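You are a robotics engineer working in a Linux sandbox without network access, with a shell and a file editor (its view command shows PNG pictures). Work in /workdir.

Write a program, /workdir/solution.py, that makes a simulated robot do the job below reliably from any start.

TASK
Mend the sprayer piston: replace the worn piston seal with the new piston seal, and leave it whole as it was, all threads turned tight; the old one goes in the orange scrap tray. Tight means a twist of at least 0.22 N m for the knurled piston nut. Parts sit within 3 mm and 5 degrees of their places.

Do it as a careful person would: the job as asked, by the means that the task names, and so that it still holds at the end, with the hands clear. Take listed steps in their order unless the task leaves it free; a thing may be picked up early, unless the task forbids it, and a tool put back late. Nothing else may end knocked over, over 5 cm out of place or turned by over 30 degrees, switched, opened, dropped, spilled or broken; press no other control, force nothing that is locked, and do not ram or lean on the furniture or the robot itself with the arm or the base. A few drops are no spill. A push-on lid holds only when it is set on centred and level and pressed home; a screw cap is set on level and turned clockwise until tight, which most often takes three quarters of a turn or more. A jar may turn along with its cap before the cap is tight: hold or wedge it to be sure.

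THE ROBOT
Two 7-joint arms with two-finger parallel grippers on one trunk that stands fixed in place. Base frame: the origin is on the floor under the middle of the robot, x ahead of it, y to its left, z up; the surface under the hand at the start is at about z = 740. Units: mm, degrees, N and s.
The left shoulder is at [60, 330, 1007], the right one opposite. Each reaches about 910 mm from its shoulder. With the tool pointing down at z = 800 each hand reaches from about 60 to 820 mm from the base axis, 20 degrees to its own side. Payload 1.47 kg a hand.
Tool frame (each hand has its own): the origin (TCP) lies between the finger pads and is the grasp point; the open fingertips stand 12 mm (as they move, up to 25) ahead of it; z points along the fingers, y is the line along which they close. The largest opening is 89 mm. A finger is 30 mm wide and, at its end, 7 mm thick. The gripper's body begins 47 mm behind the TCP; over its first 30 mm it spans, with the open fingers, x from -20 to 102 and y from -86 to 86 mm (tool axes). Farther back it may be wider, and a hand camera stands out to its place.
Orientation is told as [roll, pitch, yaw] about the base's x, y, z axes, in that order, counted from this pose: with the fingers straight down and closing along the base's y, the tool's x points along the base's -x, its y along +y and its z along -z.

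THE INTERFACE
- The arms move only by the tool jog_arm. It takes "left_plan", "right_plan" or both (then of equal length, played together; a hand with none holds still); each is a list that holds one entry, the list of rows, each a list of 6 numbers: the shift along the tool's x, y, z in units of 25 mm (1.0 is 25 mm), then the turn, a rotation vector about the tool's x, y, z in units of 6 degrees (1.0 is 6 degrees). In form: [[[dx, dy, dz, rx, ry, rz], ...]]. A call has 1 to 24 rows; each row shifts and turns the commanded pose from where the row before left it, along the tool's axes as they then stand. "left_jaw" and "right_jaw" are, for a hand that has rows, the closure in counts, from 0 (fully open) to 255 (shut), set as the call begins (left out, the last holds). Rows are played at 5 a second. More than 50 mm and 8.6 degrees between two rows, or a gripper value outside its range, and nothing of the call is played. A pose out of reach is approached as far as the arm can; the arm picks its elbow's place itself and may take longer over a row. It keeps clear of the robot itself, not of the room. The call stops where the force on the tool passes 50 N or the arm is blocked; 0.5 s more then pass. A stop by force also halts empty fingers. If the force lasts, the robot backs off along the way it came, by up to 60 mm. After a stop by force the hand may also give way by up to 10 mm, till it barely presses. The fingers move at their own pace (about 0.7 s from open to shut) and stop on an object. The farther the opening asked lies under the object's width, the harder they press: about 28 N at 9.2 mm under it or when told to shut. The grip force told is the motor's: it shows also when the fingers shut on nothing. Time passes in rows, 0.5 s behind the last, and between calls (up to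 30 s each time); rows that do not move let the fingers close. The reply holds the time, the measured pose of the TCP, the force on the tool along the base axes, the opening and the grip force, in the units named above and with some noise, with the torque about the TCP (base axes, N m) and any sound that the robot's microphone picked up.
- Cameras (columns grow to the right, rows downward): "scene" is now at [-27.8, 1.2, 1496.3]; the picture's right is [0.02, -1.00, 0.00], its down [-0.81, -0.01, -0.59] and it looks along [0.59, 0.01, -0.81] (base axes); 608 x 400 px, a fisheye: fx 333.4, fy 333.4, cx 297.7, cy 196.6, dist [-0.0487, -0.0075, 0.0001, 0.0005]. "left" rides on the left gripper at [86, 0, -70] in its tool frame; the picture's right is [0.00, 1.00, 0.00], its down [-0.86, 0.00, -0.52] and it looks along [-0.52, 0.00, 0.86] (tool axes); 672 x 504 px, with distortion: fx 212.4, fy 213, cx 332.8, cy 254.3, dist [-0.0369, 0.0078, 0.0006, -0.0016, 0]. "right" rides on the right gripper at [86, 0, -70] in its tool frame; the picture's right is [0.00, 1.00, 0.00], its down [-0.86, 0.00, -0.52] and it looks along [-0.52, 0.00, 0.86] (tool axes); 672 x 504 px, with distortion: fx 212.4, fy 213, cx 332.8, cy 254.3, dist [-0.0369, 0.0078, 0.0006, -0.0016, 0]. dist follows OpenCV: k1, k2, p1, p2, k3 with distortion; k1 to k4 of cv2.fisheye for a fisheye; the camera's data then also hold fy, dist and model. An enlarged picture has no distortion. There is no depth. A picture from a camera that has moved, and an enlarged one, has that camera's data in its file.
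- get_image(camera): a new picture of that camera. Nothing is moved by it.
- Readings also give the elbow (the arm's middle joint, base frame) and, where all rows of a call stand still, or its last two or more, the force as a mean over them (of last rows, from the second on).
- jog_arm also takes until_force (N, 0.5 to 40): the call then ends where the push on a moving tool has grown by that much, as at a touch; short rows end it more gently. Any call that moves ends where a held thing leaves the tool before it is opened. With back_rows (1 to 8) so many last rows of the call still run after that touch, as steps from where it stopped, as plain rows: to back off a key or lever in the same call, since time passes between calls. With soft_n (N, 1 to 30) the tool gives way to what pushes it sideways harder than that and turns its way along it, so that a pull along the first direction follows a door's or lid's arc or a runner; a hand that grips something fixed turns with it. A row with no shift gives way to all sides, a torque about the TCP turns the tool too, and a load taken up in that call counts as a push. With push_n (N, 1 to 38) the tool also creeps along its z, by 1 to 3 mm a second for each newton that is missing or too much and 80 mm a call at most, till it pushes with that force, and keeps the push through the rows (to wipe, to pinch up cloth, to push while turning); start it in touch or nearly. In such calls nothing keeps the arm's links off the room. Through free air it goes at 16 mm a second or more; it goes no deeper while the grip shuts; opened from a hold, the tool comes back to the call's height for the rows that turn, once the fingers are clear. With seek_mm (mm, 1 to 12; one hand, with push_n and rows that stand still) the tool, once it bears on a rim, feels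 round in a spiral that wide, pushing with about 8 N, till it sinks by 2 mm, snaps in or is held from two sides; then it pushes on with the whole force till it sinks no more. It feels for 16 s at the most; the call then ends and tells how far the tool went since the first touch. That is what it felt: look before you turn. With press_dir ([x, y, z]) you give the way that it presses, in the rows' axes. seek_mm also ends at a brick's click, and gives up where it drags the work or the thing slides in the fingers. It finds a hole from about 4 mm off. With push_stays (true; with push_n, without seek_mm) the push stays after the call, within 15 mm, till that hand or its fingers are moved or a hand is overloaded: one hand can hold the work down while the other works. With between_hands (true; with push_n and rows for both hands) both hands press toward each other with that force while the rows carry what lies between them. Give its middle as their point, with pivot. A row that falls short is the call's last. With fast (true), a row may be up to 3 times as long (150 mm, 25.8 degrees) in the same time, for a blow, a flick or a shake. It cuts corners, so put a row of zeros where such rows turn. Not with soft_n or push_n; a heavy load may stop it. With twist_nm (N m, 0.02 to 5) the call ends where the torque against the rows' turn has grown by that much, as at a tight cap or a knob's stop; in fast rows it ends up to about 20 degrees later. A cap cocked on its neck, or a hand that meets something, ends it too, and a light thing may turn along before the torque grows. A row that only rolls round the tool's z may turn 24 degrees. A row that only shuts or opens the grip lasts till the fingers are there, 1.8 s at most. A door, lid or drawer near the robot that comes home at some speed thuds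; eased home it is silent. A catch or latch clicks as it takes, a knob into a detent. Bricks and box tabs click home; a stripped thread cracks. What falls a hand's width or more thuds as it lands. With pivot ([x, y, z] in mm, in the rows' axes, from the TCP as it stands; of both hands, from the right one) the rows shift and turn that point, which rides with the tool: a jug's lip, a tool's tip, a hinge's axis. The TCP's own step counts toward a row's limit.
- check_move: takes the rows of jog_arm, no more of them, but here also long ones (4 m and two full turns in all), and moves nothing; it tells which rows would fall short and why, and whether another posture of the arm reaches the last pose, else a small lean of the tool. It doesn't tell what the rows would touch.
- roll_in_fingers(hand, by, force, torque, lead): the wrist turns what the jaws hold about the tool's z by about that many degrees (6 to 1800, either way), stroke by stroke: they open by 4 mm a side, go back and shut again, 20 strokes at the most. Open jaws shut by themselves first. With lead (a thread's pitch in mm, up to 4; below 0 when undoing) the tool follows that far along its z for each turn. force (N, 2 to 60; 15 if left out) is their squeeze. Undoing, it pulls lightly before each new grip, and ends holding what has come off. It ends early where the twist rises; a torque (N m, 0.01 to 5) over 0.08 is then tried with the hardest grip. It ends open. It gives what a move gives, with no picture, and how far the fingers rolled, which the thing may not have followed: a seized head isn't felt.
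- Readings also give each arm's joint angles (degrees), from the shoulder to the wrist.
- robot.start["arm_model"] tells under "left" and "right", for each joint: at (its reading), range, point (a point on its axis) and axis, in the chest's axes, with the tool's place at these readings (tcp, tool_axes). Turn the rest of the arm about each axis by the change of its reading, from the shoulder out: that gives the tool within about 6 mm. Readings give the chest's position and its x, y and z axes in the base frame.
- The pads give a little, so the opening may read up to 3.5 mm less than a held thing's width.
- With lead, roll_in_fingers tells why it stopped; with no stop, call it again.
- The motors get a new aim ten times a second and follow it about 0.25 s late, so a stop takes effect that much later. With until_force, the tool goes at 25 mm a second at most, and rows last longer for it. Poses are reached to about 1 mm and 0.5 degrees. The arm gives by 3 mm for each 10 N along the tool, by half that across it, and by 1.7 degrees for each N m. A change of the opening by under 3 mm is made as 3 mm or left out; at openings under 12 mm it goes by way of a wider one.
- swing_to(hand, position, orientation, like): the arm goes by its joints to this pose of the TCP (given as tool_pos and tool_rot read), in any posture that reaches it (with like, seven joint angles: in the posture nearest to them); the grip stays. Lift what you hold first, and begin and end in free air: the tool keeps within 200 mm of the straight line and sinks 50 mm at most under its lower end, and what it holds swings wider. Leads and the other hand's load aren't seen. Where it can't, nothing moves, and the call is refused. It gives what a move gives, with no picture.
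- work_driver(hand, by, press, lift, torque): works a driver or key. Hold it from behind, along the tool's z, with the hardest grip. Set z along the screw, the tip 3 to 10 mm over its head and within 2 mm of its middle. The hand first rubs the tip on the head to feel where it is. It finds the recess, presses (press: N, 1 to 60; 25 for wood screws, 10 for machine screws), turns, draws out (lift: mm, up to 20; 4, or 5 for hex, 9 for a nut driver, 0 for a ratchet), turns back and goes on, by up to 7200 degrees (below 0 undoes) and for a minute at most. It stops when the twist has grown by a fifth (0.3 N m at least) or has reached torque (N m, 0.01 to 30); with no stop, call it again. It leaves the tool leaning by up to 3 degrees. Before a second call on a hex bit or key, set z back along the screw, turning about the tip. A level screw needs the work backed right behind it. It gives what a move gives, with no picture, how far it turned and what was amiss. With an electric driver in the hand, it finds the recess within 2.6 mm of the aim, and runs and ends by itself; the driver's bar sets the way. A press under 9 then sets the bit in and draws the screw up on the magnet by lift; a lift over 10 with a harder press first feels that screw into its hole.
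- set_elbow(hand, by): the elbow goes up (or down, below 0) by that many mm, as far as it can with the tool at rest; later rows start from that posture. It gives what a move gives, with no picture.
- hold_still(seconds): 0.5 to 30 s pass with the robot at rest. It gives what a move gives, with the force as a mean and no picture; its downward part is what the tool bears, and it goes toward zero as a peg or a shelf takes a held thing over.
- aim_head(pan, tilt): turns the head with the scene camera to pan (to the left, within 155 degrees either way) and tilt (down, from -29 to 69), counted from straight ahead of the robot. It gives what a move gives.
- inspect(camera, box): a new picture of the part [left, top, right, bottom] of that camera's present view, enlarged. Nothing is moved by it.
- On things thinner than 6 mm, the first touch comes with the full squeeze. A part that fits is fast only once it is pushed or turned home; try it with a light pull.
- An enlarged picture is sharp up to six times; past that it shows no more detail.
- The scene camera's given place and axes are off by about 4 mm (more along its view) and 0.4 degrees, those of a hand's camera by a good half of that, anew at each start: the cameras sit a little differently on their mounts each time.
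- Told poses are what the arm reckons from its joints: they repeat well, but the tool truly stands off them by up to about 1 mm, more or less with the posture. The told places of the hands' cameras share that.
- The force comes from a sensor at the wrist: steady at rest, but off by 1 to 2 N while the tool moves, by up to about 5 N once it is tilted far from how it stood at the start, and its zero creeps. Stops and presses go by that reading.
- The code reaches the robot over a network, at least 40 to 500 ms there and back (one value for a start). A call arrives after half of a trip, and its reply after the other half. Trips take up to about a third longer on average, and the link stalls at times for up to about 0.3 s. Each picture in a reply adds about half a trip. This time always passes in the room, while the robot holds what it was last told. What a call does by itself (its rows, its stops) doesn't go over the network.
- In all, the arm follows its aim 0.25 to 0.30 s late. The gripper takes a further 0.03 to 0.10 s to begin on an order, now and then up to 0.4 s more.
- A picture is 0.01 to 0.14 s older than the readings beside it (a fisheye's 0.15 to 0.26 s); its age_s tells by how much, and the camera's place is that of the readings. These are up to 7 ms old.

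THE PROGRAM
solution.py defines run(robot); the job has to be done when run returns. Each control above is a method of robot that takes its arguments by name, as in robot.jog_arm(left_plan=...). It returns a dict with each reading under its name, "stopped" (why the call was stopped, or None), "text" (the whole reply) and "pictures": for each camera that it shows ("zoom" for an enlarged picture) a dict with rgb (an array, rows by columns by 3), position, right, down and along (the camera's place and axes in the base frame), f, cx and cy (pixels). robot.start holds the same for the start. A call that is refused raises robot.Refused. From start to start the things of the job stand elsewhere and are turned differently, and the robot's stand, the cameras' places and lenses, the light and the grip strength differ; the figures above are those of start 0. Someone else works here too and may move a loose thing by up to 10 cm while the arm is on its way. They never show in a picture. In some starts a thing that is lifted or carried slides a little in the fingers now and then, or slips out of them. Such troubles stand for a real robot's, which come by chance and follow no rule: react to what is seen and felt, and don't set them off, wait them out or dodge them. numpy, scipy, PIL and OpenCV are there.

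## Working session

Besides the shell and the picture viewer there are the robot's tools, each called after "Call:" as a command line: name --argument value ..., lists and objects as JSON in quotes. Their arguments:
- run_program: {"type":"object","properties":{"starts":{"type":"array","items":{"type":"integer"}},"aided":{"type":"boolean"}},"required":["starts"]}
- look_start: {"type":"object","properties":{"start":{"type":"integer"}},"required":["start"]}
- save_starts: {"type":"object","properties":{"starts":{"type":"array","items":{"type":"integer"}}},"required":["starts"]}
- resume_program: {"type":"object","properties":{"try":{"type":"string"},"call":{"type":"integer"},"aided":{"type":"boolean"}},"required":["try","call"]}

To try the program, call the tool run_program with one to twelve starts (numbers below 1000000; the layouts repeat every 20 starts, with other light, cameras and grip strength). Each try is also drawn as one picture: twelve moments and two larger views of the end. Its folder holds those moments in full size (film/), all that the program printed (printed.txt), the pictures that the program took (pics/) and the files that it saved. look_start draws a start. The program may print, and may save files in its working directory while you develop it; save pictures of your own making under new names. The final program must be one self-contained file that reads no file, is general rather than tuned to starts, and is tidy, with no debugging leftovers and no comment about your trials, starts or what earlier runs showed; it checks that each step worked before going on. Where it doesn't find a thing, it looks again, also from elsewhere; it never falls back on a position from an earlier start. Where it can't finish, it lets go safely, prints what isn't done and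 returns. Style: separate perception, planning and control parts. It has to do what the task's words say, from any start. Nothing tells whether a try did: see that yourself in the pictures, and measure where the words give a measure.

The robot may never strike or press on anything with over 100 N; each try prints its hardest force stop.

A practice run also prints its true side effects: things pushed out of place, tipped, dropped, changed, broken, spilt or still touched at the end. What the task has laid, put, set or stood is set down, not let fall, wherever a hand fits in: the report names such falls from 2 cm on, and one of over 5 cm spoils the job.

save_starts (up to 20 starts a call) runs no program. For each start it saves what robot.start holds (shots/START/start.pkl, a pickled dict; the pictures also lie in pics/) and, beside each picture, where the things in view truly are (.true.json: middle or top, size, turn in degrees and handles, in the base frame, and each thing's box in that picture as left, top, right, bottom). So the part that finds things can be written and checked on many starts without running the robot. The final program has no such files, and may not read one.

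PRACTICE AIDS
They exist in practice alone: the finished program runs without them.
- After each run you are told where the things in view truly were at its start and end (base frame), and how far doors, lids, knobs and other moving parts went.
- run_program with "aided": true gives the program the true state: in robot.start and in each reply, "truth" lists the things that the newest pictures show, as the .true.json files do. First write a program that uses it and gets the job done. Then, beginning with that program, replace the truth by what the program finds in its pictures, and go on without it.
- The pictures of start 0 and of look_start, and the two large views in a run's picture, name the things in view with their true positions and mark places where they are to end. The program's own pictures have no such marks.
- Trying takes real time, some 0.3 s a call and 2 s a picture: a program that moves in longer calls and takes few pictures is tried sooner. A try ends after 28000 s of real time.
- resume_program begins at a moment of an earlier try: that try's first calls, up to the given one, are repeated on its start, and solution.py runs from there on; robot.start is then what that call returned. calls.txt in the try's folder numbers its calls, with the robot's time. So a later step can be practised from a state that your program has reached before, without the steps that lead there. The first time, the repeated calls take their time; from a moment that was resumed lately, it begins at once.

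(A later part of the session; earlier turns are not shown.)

View /workdir/v/a.png

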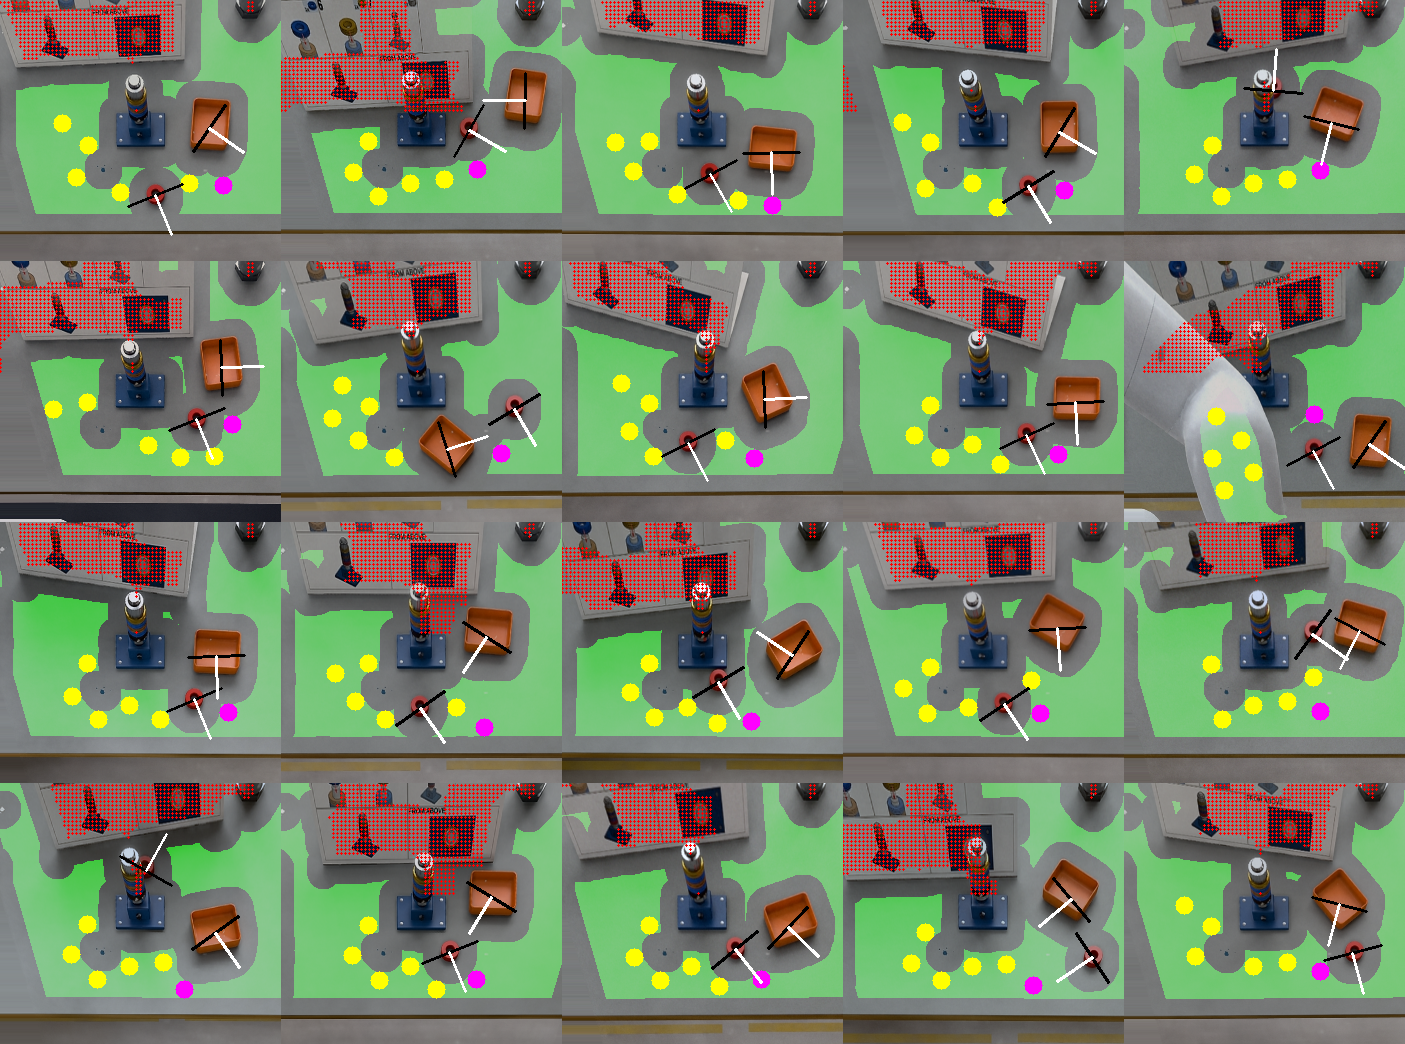

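```bash
cd /workdir && cat src/a_head.py src/b_perception.py
```

```text
"""Replace the worn seal of the sprayer piston.

The nut is unscrewed, the rings are lifted off the rod one by one and parked on the table, the worn
seal goes into the scrap tray, and the piston is built up again on the new seal and tightened.

The file has four parts: perception (pictures to places), planning (reach, grasps, parking),
control (one arm's moves) and the job itself. Units are mm, degrees, N and N m, in the base frame.
"""
from dataclasses import dataclass

import cv2
import numpy as np
from scipy import ndimage
from scipy.optimize import least_squares
from scipy.spatial.transform import Rotation

UP = np.array([0.0, 0.0, 1.0])
TABLE_Z = 740.0


class Unfinished(Exception):
    """A step cannot be done; the text says why."""


def unit(vectors):
    return vectors / (np.linalg.norm(vectors, axis=-1, keepdims=True) + 1e-9)


def distance(a, b):
    """Distance between two points, seen from above."""
    return float(np.hypot(a[0] - b[0], a[1] - b[1]))


def point(place, z):
    return np.array([place[0], place[1], z], float)


def grid(*axes):
    """All combinations of the given coordinates, along the last dimension."""
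    return np.stack(np.meshgrid(*axes, indexing="ij"), axis=-1).astype(float)


def span(half, step):
    count = int(half / step + 1e-6)
    return np.arange(-count, count + 1) * step


# ---------------------------------------------------------------------------------------------
# The things of the job
# ---------------------------------------------------------------------------------------------

@dataclass(frozen=True)
class Shape:
    """A round part. Arcs are (radius, height, from, to), in degrees from the side facing the camera."""
    name: str
    height: float
    radius: float
    edges: tuple      # arcs along which a picture shows an edge
    patches: tuple    # (colour, arc): arcs that show that colour


def ring(name, height, colour):
    edges = ((22, height, -180, 180), (12, height, -180, 180), (22, 0, -65, 65), (10.5, 0, 140, 220))
    patches = ((colour, (17, height, -180, 180)), (colour, (22, height / 2, -50, 50)))
    return Shape(name, height, 22.0, edges, patches)


NEW_SEAL = ring("new piston seal", 14, "red")
WORN_SEAL = ring("worn piston seal", 14, "dark")
BLUE_RING = ring("blue packing ring", 11, "blue")
LEATHER_RING = ring("leather packing ring", 11, "tan")
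GLAND = ring("brass gland", 12, "brass")
NUT = Shape("knurled piston nut", 28, 18.2,
            edges=((10.6, 28, -180, 180), (19, 19.4, -125, 125), (13, 15.3, -70, 70), (20, 0, -65, 65)),
            patches=(("grey", (6, 28, -180, 180)), ("grey", (16, 20, -120, 120))))
PACKING = (BLUE_RING, LEATHER_RING, BLUE_RING, GLAND)     # above the seal, from the bottom up

# Heights on the piston, counted from the table.
PLATE_TOP, BLOCK_TOP, SEAL_SEAT, SHANK_TOP, NUT_SEAT, STUD_TOP, NUT_TOP = 8, 40, 62, 117, 121, 138, 149
PISTON = Shape("piston", NUT_TOP, 22.0,
               edges=((10.6, 149, -180, 180), (19, 140.4, -125, 125), (22, 121, -80, 80),
                      (22, 109, -70, 70), (22, 98, -70, 70), (22, 87, -70, 70), (22, 76, -70, 70)),
               patches=(("blue", (35, PLATE_TOP, -110, 110)), ("blue", (22, 81, -50, 50)),
                        ("tan", (22, 92, -50, 50)), ("blue", (22, 103, -50, 50)),
                        ("brass", (22, 115, -50, 50))))
PITCH = 1.75
TRAY_HALF, TRAY_FLOOR, TRAY_RIM = (55.0, 45.0), 4.0, 25.0


# ---------------------------------------------------------------------------------------------
# Perception
# ---------------------------------------------------------------------------------------------

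# Ranges of hue, saturation and brightness, once the table's grey is scaled to (1, 1, 1).
COLOURS = {
    "red": ((-25, 11), (0.25, 1.0), (0.3, 9.0)),
    "orange": ((10, 30), (0.3, 1.0), (0.55, 9.0)),
    "tan": ((13, 35), (0.3, 1.0), (0.2, 9.0)),
    "brass": ((35, 65), (0.3, 1.0), (0.2, 9.0)),
    "blue": ((195, 245), (0.25, 1.0), (0.15, 9.0)),
    "dark": ((-25, 335), (0.0, 1.0), (0.0, 0.62)),
    "grey": ((-25, 335), (0.0, 0.4), (0.0, 9.0)),
}
CELL = 2.5


class View:
    """A picture with its camera. For a hand's camera, `tool_axes` tells what the hand hides."""

    def __init__(self, picture, tool_axes=None, loaded=False, correction=0.0):
        self.picture = picture
        self.eye = np.asarray(picture["position"], float) + correction
        self.axes = np.array([picture["right"], picture["down"], picture["along"]], float)
        self.tool_axes, self.loaded = tool_axes, loaded
        rgb = np.asarray(picture["rgb"], np.float32)
        pixels = rgb[::4, ::4].reshape(-1, 3)
        brightest = pixels.max(axis=1)
        greys = pixels[(np.ptp(pixels, axis=1) < 0.25 * brightest) & (brightest > 55)]
        self.rgb = rgb / (np.median(greys, axis=0) if len(greys) else np.float32(128))
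        self.hsv = cv2.cvtColor(cv2.GaussianBlur(self.rgb, (0, 0), 0.7), cv2.COLOR_RGB2HSV)
        self.tone = np.sqrt(self.rgb + np.float32(0.02))
        self.cache = {}

    def project(self, points):
        local = (points - self.eye) @ self.axes.T
        depth = np.maximum(local[..., 2], 1.0)
        a, b = local[..., 0] / depth, local[..., 1] / depth
        r2, k = a * a + b * b, self.picture.get("dist")
        if self.picture.get("model") == "fisheye":
            r = np.sqrt(r2) + 1e-9
            t = np.arctan(r)
            gain = t * np.polyval([k[3], k[2], k[1], k[0], 1], t * t) / r
            a, b = a * gain, b * gain
        elif k is not None:
            gain = np.polyval([k[4], k[1], k[0], 1], np.minimum(r2, 5.0))
            a, b = (a * gain + 2 * k[2] * a * b + k[3] * (r2 + 2 * a * a),
                    b * gain + k[2] * (r2 + 2 * b * b) + 2 * k[3] * a * b)
        f = self.picture["f"]
        return np.stack([f * a + self.picture["cx"], self.picture.get("fy", f) * b + self.picture["cy"]], -1)

    def pixels_per_mm(self, place):
        return self.picture["f"] / np.linalg.norm(place - self.eye)

    def sees(self, points):
        """Which points are in the picture and not behind the hand or its load."""
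        size = np.array(self.rgb.shape[1::-1])
        pixels = self.project(points)
        seen = np.all((pixels > 1) & (pixels < size - 2), axis=-1) & ((points - self.eye) @ self.axes[2] > 20)
        if self.tool_axes is not None:
            ray = (points - self.eye) @ self.tool_axes
            forward, sideways = -ray[..., 0] / ray[..., 2], np.abs(ray[..., 1] / ray[..., 2])
            seen &= (forward < 0.72) | ((sideways > 0.9 * forward) & (forward < 1.4))
            if self.loaded:
                seen &= (forward < 0.55) | (sideways > 0.3)
        return seen

    @staticmethod
    def read(image, pixels):
        """Bilinear samples of an image at any array of pixel positions."""
        flat = pixels.reshape(-1, 2).astype(np.float32)
        padded = np.pad(flat, ((0, -len(flat) % 1024), (0, 0))).reshape(-1, 1024, 2)
        values = cv2.remap(image, padded, None, cv2.INTER_LINEAR, borderMode=cv2.BORDER_REPLICATE)
        return values.reshape(-1, *image.shape[2:])[:len(flat)].reshape(pixels.shape[:-1] + image.shape[2:])

    def shows(self, colour, points):
        """How far each point has the colour, from 0 to 1."""
        if colour not in self.cache:
            hue, saturation, value = cv2.split(self.hsv)
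            channels = ((hue + 25) % 360 - 25, saturation, value)
            inside = [(c >= low) & (c <= high) for c, (low, high) in zip(channels, COLOURS[colour])]
            self.cache[colour] = np.all(inside, axis=0).astype(np.float32)
        return self.read(self.cache[colour], self.project(points))

    def edge_strength(self, pixels, normals, blur):
        """How clearly an edge runs through each pixel across its normal, from 0 to 1."""
        blur = round(max(blur, 0.8), 1)
        if blur not in self.cache:
            dy, dx = np.gradient(cv2.GaussianBlur(self.tone, (0, 0), blur) * blur, axis=(0, 1))
            self.cache[blur] = np.dstack([(dx * dx).sum(2), (dx * dy).sum(2), (dy * dy).sum(2)])
        xx, xy, yy = np.moveaxis(self.read(self.cache[blur], pixels), -1, 0)
        u, v = normals[..., 0], normals[..., 1]
        across = np.maximum(u * u * xx + 2 * u * v * xy + v * v * yy, 0)
        along = np.maximum(xx + yy - across, 0)
        return np.tanh(np.maximum(np.sqrt(across) - np.sqrt(along), 0) / 0.05)


@dataclass
class Sighting:
    """Where a part was seen: the middle of its underside, its axis, and how well it fits."""
    place: np.ndarray
    axis: np.ndarray
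    edges: float
    colour: float

    @property
    def score(self):
        return self.edges * self.colour

    @property
    def tilt(self):
        return float(np.degrees(np.arccos(min(self.axis[2], 1.0))))


def trace(view, arcs, places, axes, step):
    """Points and tangents along arcs of a part, for any number of places and axes of it."""
    rows = [(radius, height, angle) for radius, height, start, end in arcs
            for angle in np.radians(np.arange(start + step / 2, end, step))]
    radius, height, angle = np.array(rows).T[..., None]
    to_eye = view.eye - places
    front = unit(to_eye - axes * np.sum(to_eye * axes, axis=-1, keepdims=True))
    side = np.cross(axes, front)
    places, axes, front, side = (v[..., None, :] for v in (places, axes, front, side))
    points = places + height * axes + radius * (np.cos(angle) * front + np.sin(angle) * side)
    return points, np.cos(angle) * side - np.sin(angle) * front


def outline(view, shape, places, axes, step):
    """Pixels and normals of the edges that a part would show."""
    points, tangents = trace(view, shape.edges, places, axes, step)
    pixels = view.project(points)
    along = unit(view.project(points + 0.5 * tangents) - pixels)
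    return pixels, along[..., ::-1] * [1, -1]


def edge_score(view, shape, places, axes, slack):
    """The share of a part's edges that the picture shows within about `slack` mm."""
    scale = view.pixels_per_mm(np.reshape(places, (-1, 3)).mean(axis=0))
    return view.edge_strength(*outline(view, shape, places, axes, 15), slack * scale).mean(axis=-1)


def colour_score(view, shape, places, axes):
    """The share of a part's patches that are in view and have their colours."""
    shares = []
    for colour, arc in shape.patches:
        points = trace(view, [arc], places, axes, 30)[0]
        shares.append((view.shows(colour, points) * view.sees(points)).mean(axis=-1))
    return np.mean(shares, axis=0)


def refine(view, shape, place, axis, play=(5.0, 5.0, 0.01, 0.01, 0.01)):
    """Snap a part onto its edges. `play` is how far it may shift (x, y, z) and lean (about x, y)."""
    def pose(change):
        return place + change[:3], Rotation.from_rotvec([*change[3:], 0], degrees=True).apply(axis)

    def misfit(change):
        pixels = outline(view, shape, *pose(change), 6)[0]
        gaps = np.sum((pixels - found) * normals, axis=-1) / scale
        return np.concatenate([weights * gaps, 0.3 * change / play])

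    scale, change = view.pixels_per_mm(place), np.zeros(5)
    smooth = cv2.GaussianBlur(view.tone, (0, 0), max(0.6, 0.2 * scale))
    for reach in (1.5, 1.0, 0.7):
        pixels, normals = outline(view, shape, *pose(change), 6)
        steps = np.linspace(-1, 1, 41) * max(reach * scale, 1.5)
        profiles = view.read(smooth, pixels[:, None] + steps[:, None] * normals[:, None])
        slope = np.linalg.norm(np.gradient(profiles, steps / scale, axis=1), axis=-1)
        crest = (slope / (slope.max(axis=1, keepdims=True) + 1e-9)) ** 6
        found = pixels + normals * ((crest * steps).sum(axis=1) / (crest.sum(axis=1) + 1e-9))[:, None]
        weights = np.tanh((slope.max(axis=1) - slope.min(axis=1)) / 0.08)
        change = least_squares(misfit, change, loss="cauchy", f_scale=0.25, max_nfev=15).x
    place, axis = pose(change)
    return Sighting(place, axis, float(edge_score(view, shape, place, axis, 0.4)),
                    float(colour_score(view, shape, place, axis)))


def find(view, shape, centre, reach):
    """Clear sightings of a part standing level with a centre and within `reach` of it, the best first."""
    places = centre + grid(span(reach, CELL), span(reach, CELL), [0])[:, :, 0]
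    scores = np.zeros(places.shape[:2])
    likely = view.sees(places + shape.height * UP)
    likely[likely] = colour_score(view, shape, places[likely], UP) > 0.5
    if not likely.any():
        return []
    scores[likely] = edge_score(view, shape, places[likely], UP, 1.2)
    peaks = (scores == ndimage.maximum_filter(scores, 11)) & (scores > 0.2)
    sightings = []
    for place in places[peaks][np.argsort(-scores[peaks])[:4]]:
        nearby = place + grid(span(2.5, 0.5), span(2.5, 0.5), [0]).reshape(-1, 3)
        sightings.append(refine(view, shape, nearby[edge_score(view, shape, nearby, UP, 0.5).argmax()], UP))
    clear = [sighting for sighting in sightings if sighting.edges > 0.5 and sighting.colour > 0.65]
    return sorted(clear, key=lambda sighting: -sighting.score)


def find_held(view, shape, tcp, tool_axes, depth):
    """The sighting of a held part whose underside should lie `depth` ahead of the TCP."""
    offsets = grid(span(14.4, 1.2), span(4.8, 1.2), depth + span(10, 2), span(24, 8)).reshape(-1, 4)
    places = tcp + offsets[:, :3] @ tool_axes.T
    lean = np.radians(offsets[:, 3:])
    axes = np.sin(lean) * tool_axes[:, 0] - np.cos(lean) * tool_axes[:, 2]
    scores = edge_score(view, shape, places, axes, 0.7)
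    scores -= 0.002 * np.abs(offsets[:, 3]) + 0.004 * np.abs(offsets[:, 2] - depth)
    sightings = [refine(view, shape, places[i], axes[i], play=(5, 5, 4, 4, 4)) for i in np.argsort(-scores)[:3]]
    return max(sightings, key=lambda sighting: sighting.edges)


@dataclass
class Tray:
    centre: np.ndarray
    yaw: float
    score: float

    def margin(self, places):
        """How far inside the rim the places lie; below zero outside."""
        offset = np.asarray(places)[..., :2] - self.centre
        c, s = np.cos(np.radians(self.yaw)), np.sin(np.radians(self.yaw))
        local = np.abs(offset @ np.array([[c, -s], [s, c]]))
        return np.min(TRAY_HALF - local, axis=-1)


def find_tray(view, centre, reach):
    """The tray, if its outline fits something orange within about `reach` of a place on the table."""
    window, floor = grid(span(93, 3), span(93, 3)), centre[2]
    for half, yaw_step in ((reach + 90, 30), (105, 5)):
        cells = point(centre, floor + TRAY_RIM) + grid(span(half, 3), span(half, 3), [0])[:, :, 0]
        orange = ((2 * view.shows("orange", cells) - 1) * view.sees(cells)).astype(np.float32)
        foot_shift = (view.eye[:2] - centre[:2]) * TRAY_RIM / (view.eye[2] - floor)
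        trays = []
        for yaw in range(0, 180, yaw_step):
            rim = Tray(np.zeros(2), yaw, 0)
            margin = np.maximum(rim.margin(window), rim.margin(window - foot_shift) - 3)
            inside, around = margin > 1, (margin < -1) & (margin > -13)
            scores = cv2.filter2D(orange, -1, 0.6 * inside / inside.sum() - 0.4 * around / around.sum(),
                                  borderType=cv2.BORDER_CONSTANT)
            trays.append(Tray(cells.reshape(-1, 3)[scores.argmax(), :2], yaw, float(scores.max())))
        best = max(trays, key=lambda tray: tray.score)
        centre = best.centre
    return best if best.score > 0.6 else None


def plain_cells(view, centre, reach):
    """Cells of the table around a centre, which of them are in view, and which are smooth and grey."""
    cells = centre + grid(span(reach, CELL), span(reach, CELL), [0])[:, :, 0]
    tone = view.read(cv2.GaussianBlur(view.tone, (0, 0), 1.2 * view.pixels_per_mm(centre)), view.project(cells))
    kernel = np.ones((3, 3), np.uint8)
    rough = (cv2.dilate(tone, kernel) - cv2.erode(tone, kernel)).max(axis=-1)
    plain = (rough < 0.055) & (np.ptp(tone, axis=-1) < 0.1 * tone.max(axis=-1))
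    return cells, view.sees(cells), plain


def table_room(view, foot):
    """Cells around the piston's foot, and how far the bare table reaches around each of them."""
    cells, seen, plain = plain_cells(view, foot, 400)
    blots, count = ndimage.label(~plain)
    specks = ndimage.sum(~plain, blots, np.arange(count + 1)) * CELL ** 2 < 150
    room = ndimage.distance_transform_edt(np.pad(seen & (plain | specks[blots]), 1))[1:-1, 1:-1] * CELL
    patches = ndimage.label(room > 22)[0]
    beside = patches[(np.linalg.norm(cells - foot, axis=-1) < 160) & (cells[..., 0] < foot[0])]
    return cells, room * np.isin(patches, beside[beside > 0])


def is_bare(view, place):
    """Whether nothing lies on the table at a place."""
    cells, seen, plain = plain_cells(view, place, 40)
    return np.mean(seen & ~plain) < 0.08
```

```bash
cd /workdir && cat src/c_planning.py src/d_control.py
```

```text
# ---------------------------------------------------------------------------------------------
# Planning
# ---------------------------------------------------------------------------------------------

SIGN = {"left": 1, "right": -1}
SHOULDER = {"left": np.array([60.0, 330.0]), "right": np.array([60.0, -330.0])}
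NEAREST, FARTHEST = 235.0, 695.0     # reach from the shoulder with the fingers pointing down
STROKE = 270.0                       # the wrist's turn between two grips; a whole number of knurls
TIP_AHEAD = 24.0                     # from the TCP to the tips of fingers that hold a part


def in_reach(side, place):
    return NEAREST <= distance(SHOULDER[side], place) <= FARTHEST


def nearer_side(place):
    return min(SIGN, key=lambda side: distance(SHOULDER[side], place))


def bearing(side, place):
    offset = np.asarray(place[:2]) - SHOULDER[side]
    return float(np.degrees(np.arctan2(offset[1], offset[0])))


def easy_yaw(side, place):
    """The yaw that keeps the wrist off its limit and the hand's camera on the robot's side."""
    return bearing(side, place) + 70 * SIGN[side]


def stroke_ends(side, place):
    """The lowest and the highest yaw of the wrist's stroke over a place."""
    middle = bearing(side, place) + 180 * SIGN[side]
    return middle - STROKE / 2, middle + STROKE / 2


def tool_axes(yaw):
    """The axes of a tool that points straight down."""
    return Rotation.from_euler("z", yaw, degrees=True).as_matrix() @ np.diag([-1.0, 1.0, -1.0])


def grip_depth(shape):
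    """From the TCP down to a held part's underside. Seals are held high, or the palm meets the rod."""
    return TIP_AHEAD + (7.6 if shape in (NEW_SEAL, WORN_SEAL) else 3.0)


def piston_posts(foot, built_to):
    """The piston, built up to a height, and its stand as upright posts: (x, y, radius, top)."""
    levels = ((72, PLATE_TOP), (35, BLOCK_TOP), (22, built_to), (10, STUD_TOP))
    return [(*foot[:2], radius, foot[2] + top) for radius, top in levels]


def backdrop_posts(cells, room, foot, tray):
    """What stands behind the piston, taken to rise steeply from the edge of the bare table."""
    depth = ndimage.distance_transform_edt(room == 0) * CELL - 22
    tall = (depth > 30) & (depth < 150) & (cells[..., 0] > foot[0] + 45) & (tray.margin(cells) < -30)
    cells, depth, tall = cells[::4, ::4], depth[::4, ::4], tall[::4, ::4]
    return [(x, y, 5.0, z + 1.8 * d) for (x, y, z), d in zip(cells[tall], depth[tall])]


def tray_posts(tray, floor):
    cells = tray.centre + grid(span(75, 5), span(75, 5)).reshape(-1, 2)
    return [(*cell, 2.0, floor + TRAY_RIM) for cell in cells[np.abs(tray.margin(cells) + 1) < 3]]


def clearance(tcp, yaw, opening, posts):
    """The least gap between the hand and the posts."""
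    half = opening / 2
    # Boxes of the hand: least and greatest x, half width, and height of the underside over the TCP.
    boxes = np.array([(-15, 15, half + 9, -24), (-15, 15, half + 16, -10), (-18, 18, half + 28, 6),
                      (-20, 20, half + 42, 22), (-20, 105, 50, 47), (-45, 110, 50, 70)])[:, None]
    posts = np.array(posts)
    local = (posts[:, :2] - tcp[:2]) @ tool_axes(yaw)[:2, :2]
    out_x = np.maximum(np.maximum(boxes[..., 0] - local[:, 0], local[:, 0] - boxes[..., 1]), 0)
    out_y = np.maximum(np.abs(local[:, 1]) - boxes[..., 2], 0)
    over = tcp[2] + boxes[..., 3] - posts[:, 3]
    return float(np.where(over > 4, np.inf, np.hypot(out_x, out_y) - posts[:, 2]).min())


def grasp_yaw(side, tcp, opening, posts, blocked=()):
    """The yaw nearest to the easy one at which the hand clears the posts."""
    easy = easy_yaw(side, tcp)

    def cost(yaw):
        tried = sum(abs((yaw - other + 90) % 180 - 90) < 30 for other in blocked)
        return 0.06 * abs(yaw - easy) - min(clearance(tcp, yaw, opening, posts), 15) + 15 * tried

    return min(easy + SIGN[side] * np.arange(-40, 251, 5), key=cost)


def parking_place(cells, room, foot, sides, taken):
    """A bare place near the piston that the given arms reach with ease, away from what is taken."""
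    def away_from(place):
        return np.linalg.norm(cells[..., :2] - place[:2], axis=-1)

    fit = (room >= 40) & (away_from(foot) >= 135) & (cells[..., 0] <= foot[0] + 20)
    cost = away_from(foot) + 4 * np.maximum(60 - room, 0) + 0.3 * away_from(SHOULDER[sides[0]])
    for side in sides:
        stretch = away_from(SHOULDER[side])
        fit &= (stretch >= NEAREST + 30) & (stretch <= FARTHEST - 15)
        cost += 2 * np.maximum(np.abs(stretch - (NEAREST + FARTHEST) / 2) - 130, 0)
    for place, gap in taken:
        fit &= away_from(place) >= gap
    if not fit.any():
        raise Unfinished("there is no room on the table to set a part down")
    return cells[fit][cost[fit].argmin()]


def tray_spot(side, tray):
    """The place in the tray for an arm to lay a seal at: its middle, or up to 15 mm nearer if need be."""
    to_shoulder = SHOULDER[side] - tray.centre
    return tray.centre + unit(to_shoulder) * np.clip(np.linalg.norm(to_shoulder) - FARTHEST + 5, 0, 15)


# ---------------------------------------------------------------------------------------------
# Control
# ---------------------------------------------------------------------------------------------

TRAVEL_Z = TABLE_Z + 190             # a held part passes over the piston at this height of the TCP
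REST_Z = TABLE_Z + 360
EASY_JOINTS = [25.0, -40.0, -18.0, 130.0, -12.0, 90.0, -120.0]
STILL = [0.0] * 6


class Slipped(Exception):
    """The held part has left the fingers."""


class Arm:
    """One arm, with its fingers pointing down. Rows are relative, so it keeps track of its aim."""

    def __init__(self, robot, side):
        self.robot, self.side = robot, side
        self.reading = robot.start
        self.jaw = 0
        self.load = None                 # the shape of the part that it carries
        self.camera_errors = []          # seen less true places of held parts, in the tool's axes
        camera = robot.start["pictures"][side]
        self.camera_axes = np.array([camera["right"], camera["down"], camera["along"]]) @ self.axes
        self.camera_place = (np.array(camera["position"]) - self.position) @ self.axes
        self.resync()

    def read(self, name):
        return np.array(self.reading[f"{self.side}_{name}"], float)

    @property
    def position(self):
        return self.read("tool_pos")

    @property
    def axes(self):
        return Rotation.from_euler("xyz", self.read("tool_rot"), degrees=True).as_matrix() @ tool_axes(0)

    @property
    def opening(self):
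        return float(self.read("gripper_width"))

    @property
    def twist(self):
        return float(self.read("torque")[2])

    def resync(self):
        """Take the measured pose as the aim. The last joint tells which turn the yaw is on."""
        self.aim, self.aim_axes = self.position, self.axes
        rough = bearing(self.side, self.aim) + SIGN[self.side] * (self.read("joint angles")[6] + 180)
        self.yaw = rough + (self.read("tool_rot")[2] - rough + 180) % 360 - 180

    def set_opening(self, opening):
        """Set the opening that the fingers go to as the next move begins."""
        self.jaw = int(np.clip(round((88.8 - opening) / 0.35), 0, 255))

    def rows_to(self, position, yaw=None, step=45.0, turn=8.0):
        """Rows that take the aim to a pose: first upright, then along a straight line."""
        yaw = self.yaw if yaw is None else yaw
        lean = Rotation.from_matrix(self.aim_axes.T @ tool_axes(self.yaw)).as_rotvec(degrees=True)
        count = int(np.ceil(np.linalg.norm(lean) / 8 - 0.002))
        rows = [[0, 0, 0, *(lean / count / 6)] for _ in range(count)]
        shift, roll = position - self.aim, yaw - self.yaw
        count = max(1, int(np.ceil(max(np.linalg.norm(shift) / step, abs(roll) / turn))))
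        for i in range(count):
            rows.append([*(shift @ tool_axes(self.yaw + roll * i / count) / count / 25), 0, 0, -roll / count / 6])
        self.aim, self.yaw, self.aim_axes = np.array(position, float), yaw, tool_axes(yaw)
        return rows

    def play(self, rows, **limits):
        """Play rows and tell whether they ran to their end."""
        for first in range(0, len(rows), 24):
            plan = [[[float(value) for value in row] for row in rows[first:first + 24]]]
            self.reading = self.robot.jog_arm(**{f"{self.side}_plan": plan, f"{self.side}_jaw": self.jaw}, **limits)
            if self.reading["stopped"]:
                self.resync()
                break
        if self.load and not self.holds(self.load):
            self.load = None
            raise Slipped
        return not self.reading["stopped"]

    def holds(self, shape):
        left = "left the tool" in (self.reading["stopped"] or "")
        return abs(self.opening - 2 * shape.radius + 0.5) < 3.5 and not left

    def move(self, position, yaw=None, rows=()):
        """Go through free air, after any rows that lead up to it."""
        done = self.play([*rows, *self.rows_to(position, yaw)])
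        yaw = self.yaw if yaw is None else yaw
        if not done or np.linalg.norm(self.position - position) > 5:
            self.resync()
            if not self.play(self.rows_to(position, yaw, step=20), until_force=15) \
                    or np.linalg.norm(self.position - position) > 5:
                self.resync()
                raise Unfinished(f"the {self.side} hand cannot get to {np.round(position)}")

    def travel(self, place, yaw, height=TRAVEL_Z):
        """Go up, over the piston's top, to above a place."""
        rows = self.rows_to(point(self.aim, TRAVEL_Z)) + [STILL] if self.aim[2] < TRAVEL_Z - 1 else []
        self.move(point(place, height), yaw, rows)

    def feel(self, position, force=5.0, step=4.0):
        """Go slowly toward a position and tell whether something was touched on the way."""
        return not self.play(self.rows_to(position, step=step), until_force=force)

    def settle(self, position):
        """Take out what the arm is off its aim by."""
        for _ in range(3):
            self.resync()
            if np.linalg.norm(self.aim - position) < 0.4 and np.hypot(*self.read("tool_rot")[:2]) < 0.3:
                break
            self.play(self.rows_to(position) + [STILL])

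    def grip(self, shape):
        """Shut the fingers on a part and tell whether they found its width."""
        self.set_opening(2 * shape.radius - 12)
        self.play([STILL] * 4)
        return self.holds(shape)

    def release(self, opening):
        self.load = None
        self.set_opening(opening)
        self.play([STILL] * 3)

    def screw(self, axis, yaw, press=0.0, **limits):
        """Turn what the fingers hold to a yaw, following the thread; the fingers shut first."""
        self.set_opening(2 * NUT.radius - 12)
        rows = [STILL] * 2 + self.rows_to(point(axis, self.aim[2] - press))
        rows += self.rows_to(self.aim + UP * PITCH * (yaw - self.yaw) / 360, yaw, turn=23)
        return self.play(rows, **limits)

    def wind_back(self, yaw):
        """Open the fingers a little and roll the wrist to a yaw."""
        self.set_opening(2 * NUT.radius + 15)
        self.play([STILL] * 2 + self.rows_to(self.aim, yaw, turn=23))

    def comes_along(self):
        """Pull lightly on what the fingers hold and tell whether it rises."""
        start, height, force = self.aim, self.position[2], self.read("force")[2]
        self.play(self.rows_to(start + 3 * UP, step=1.5) + [STILL] * 2)
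        if self.position[2] - height > 1.8 and self.read("force")[2] - force > -4.5:
            return True
        self.play(self.rows_to(start))
        return False

    def steady_twist(self):
        """The middle one of several readings of the torque about the upright."""
        readings = [self.twist]
        for _ in range(4):
            self.reading = self.robot.hold_still(seconds=0.5)
            readings.append(self.twist)
        return float(np.median(readings))

    def rest(self):
        """Go out of the head camera's sight of the work."""
        place = point(SHOULDER[self.side] + [250, 0], REST_Z)
        self.travel(place, easy_yaw(self.side, place), REST_Z)

    def unwind(self):
        """Go to rest in the posture that the job is done in, whichever the arm stands in."""
        place = point(SHOULDER[self.side] + [250, 0], REST_Z)
        if self.aim[2] < REST_Z - 40:
            self.move(point(self.aim, REST_Z - 40))
        try:
            self.reading = self.robot.swing_to(hand=self.side, position=place.tolist(), like=EASY_JOINTS,
                                               orientation=[0, 0, easy_yaw(self.side, place)])
            self.resync()
        except self.robot.Refused:
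            self.rest()

    def view_of(self, picture):
        """A picture of the hand's camera as a view, and the TCP's place in it."""
        axes = np.array([picture["right"], picture["down"], picture["along"]]).T @ self.camera_axes
        correction = -axes @ np.median(self.camera_errors or [np.zeros(3)], axis=0)
        tcp = np.array(picture["position"]) - axes @ self.camera_place
        return View(picture, axes, self.load is not None, correction), tcp

    def look(self):
        return self.view_of(self.robot.get_image(camera=self.side)["pictures"][self.side])[0]

    def look_at_load(self):
        """Where the held part's underside is in the tool's axes, and the sighting of it."""
        view, tcp = self.view_of(self.robot.inspect(camera=self.side, box=[250, 205, 420, 375])["pictures"]["zoom"])
        sighting = find_held(view, self.load, tcp, view.tool_axes, grip_depth(self.load))
        return (sighting.place - tcp) @ view.tool_axes, sighting

    def note_camera_error(self, true_offset):
        """Learn how the camera sits from a held part whose place in the fingers is known."""
        offset, sighting = self.look_at_load()
        if sighting.edges > 0.6 and sighting.tilt < 2:
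            self.camera_errors.append(offset - true_offset + np.median(self.camera_errors or [np.zeros(3)], axis=0))
```

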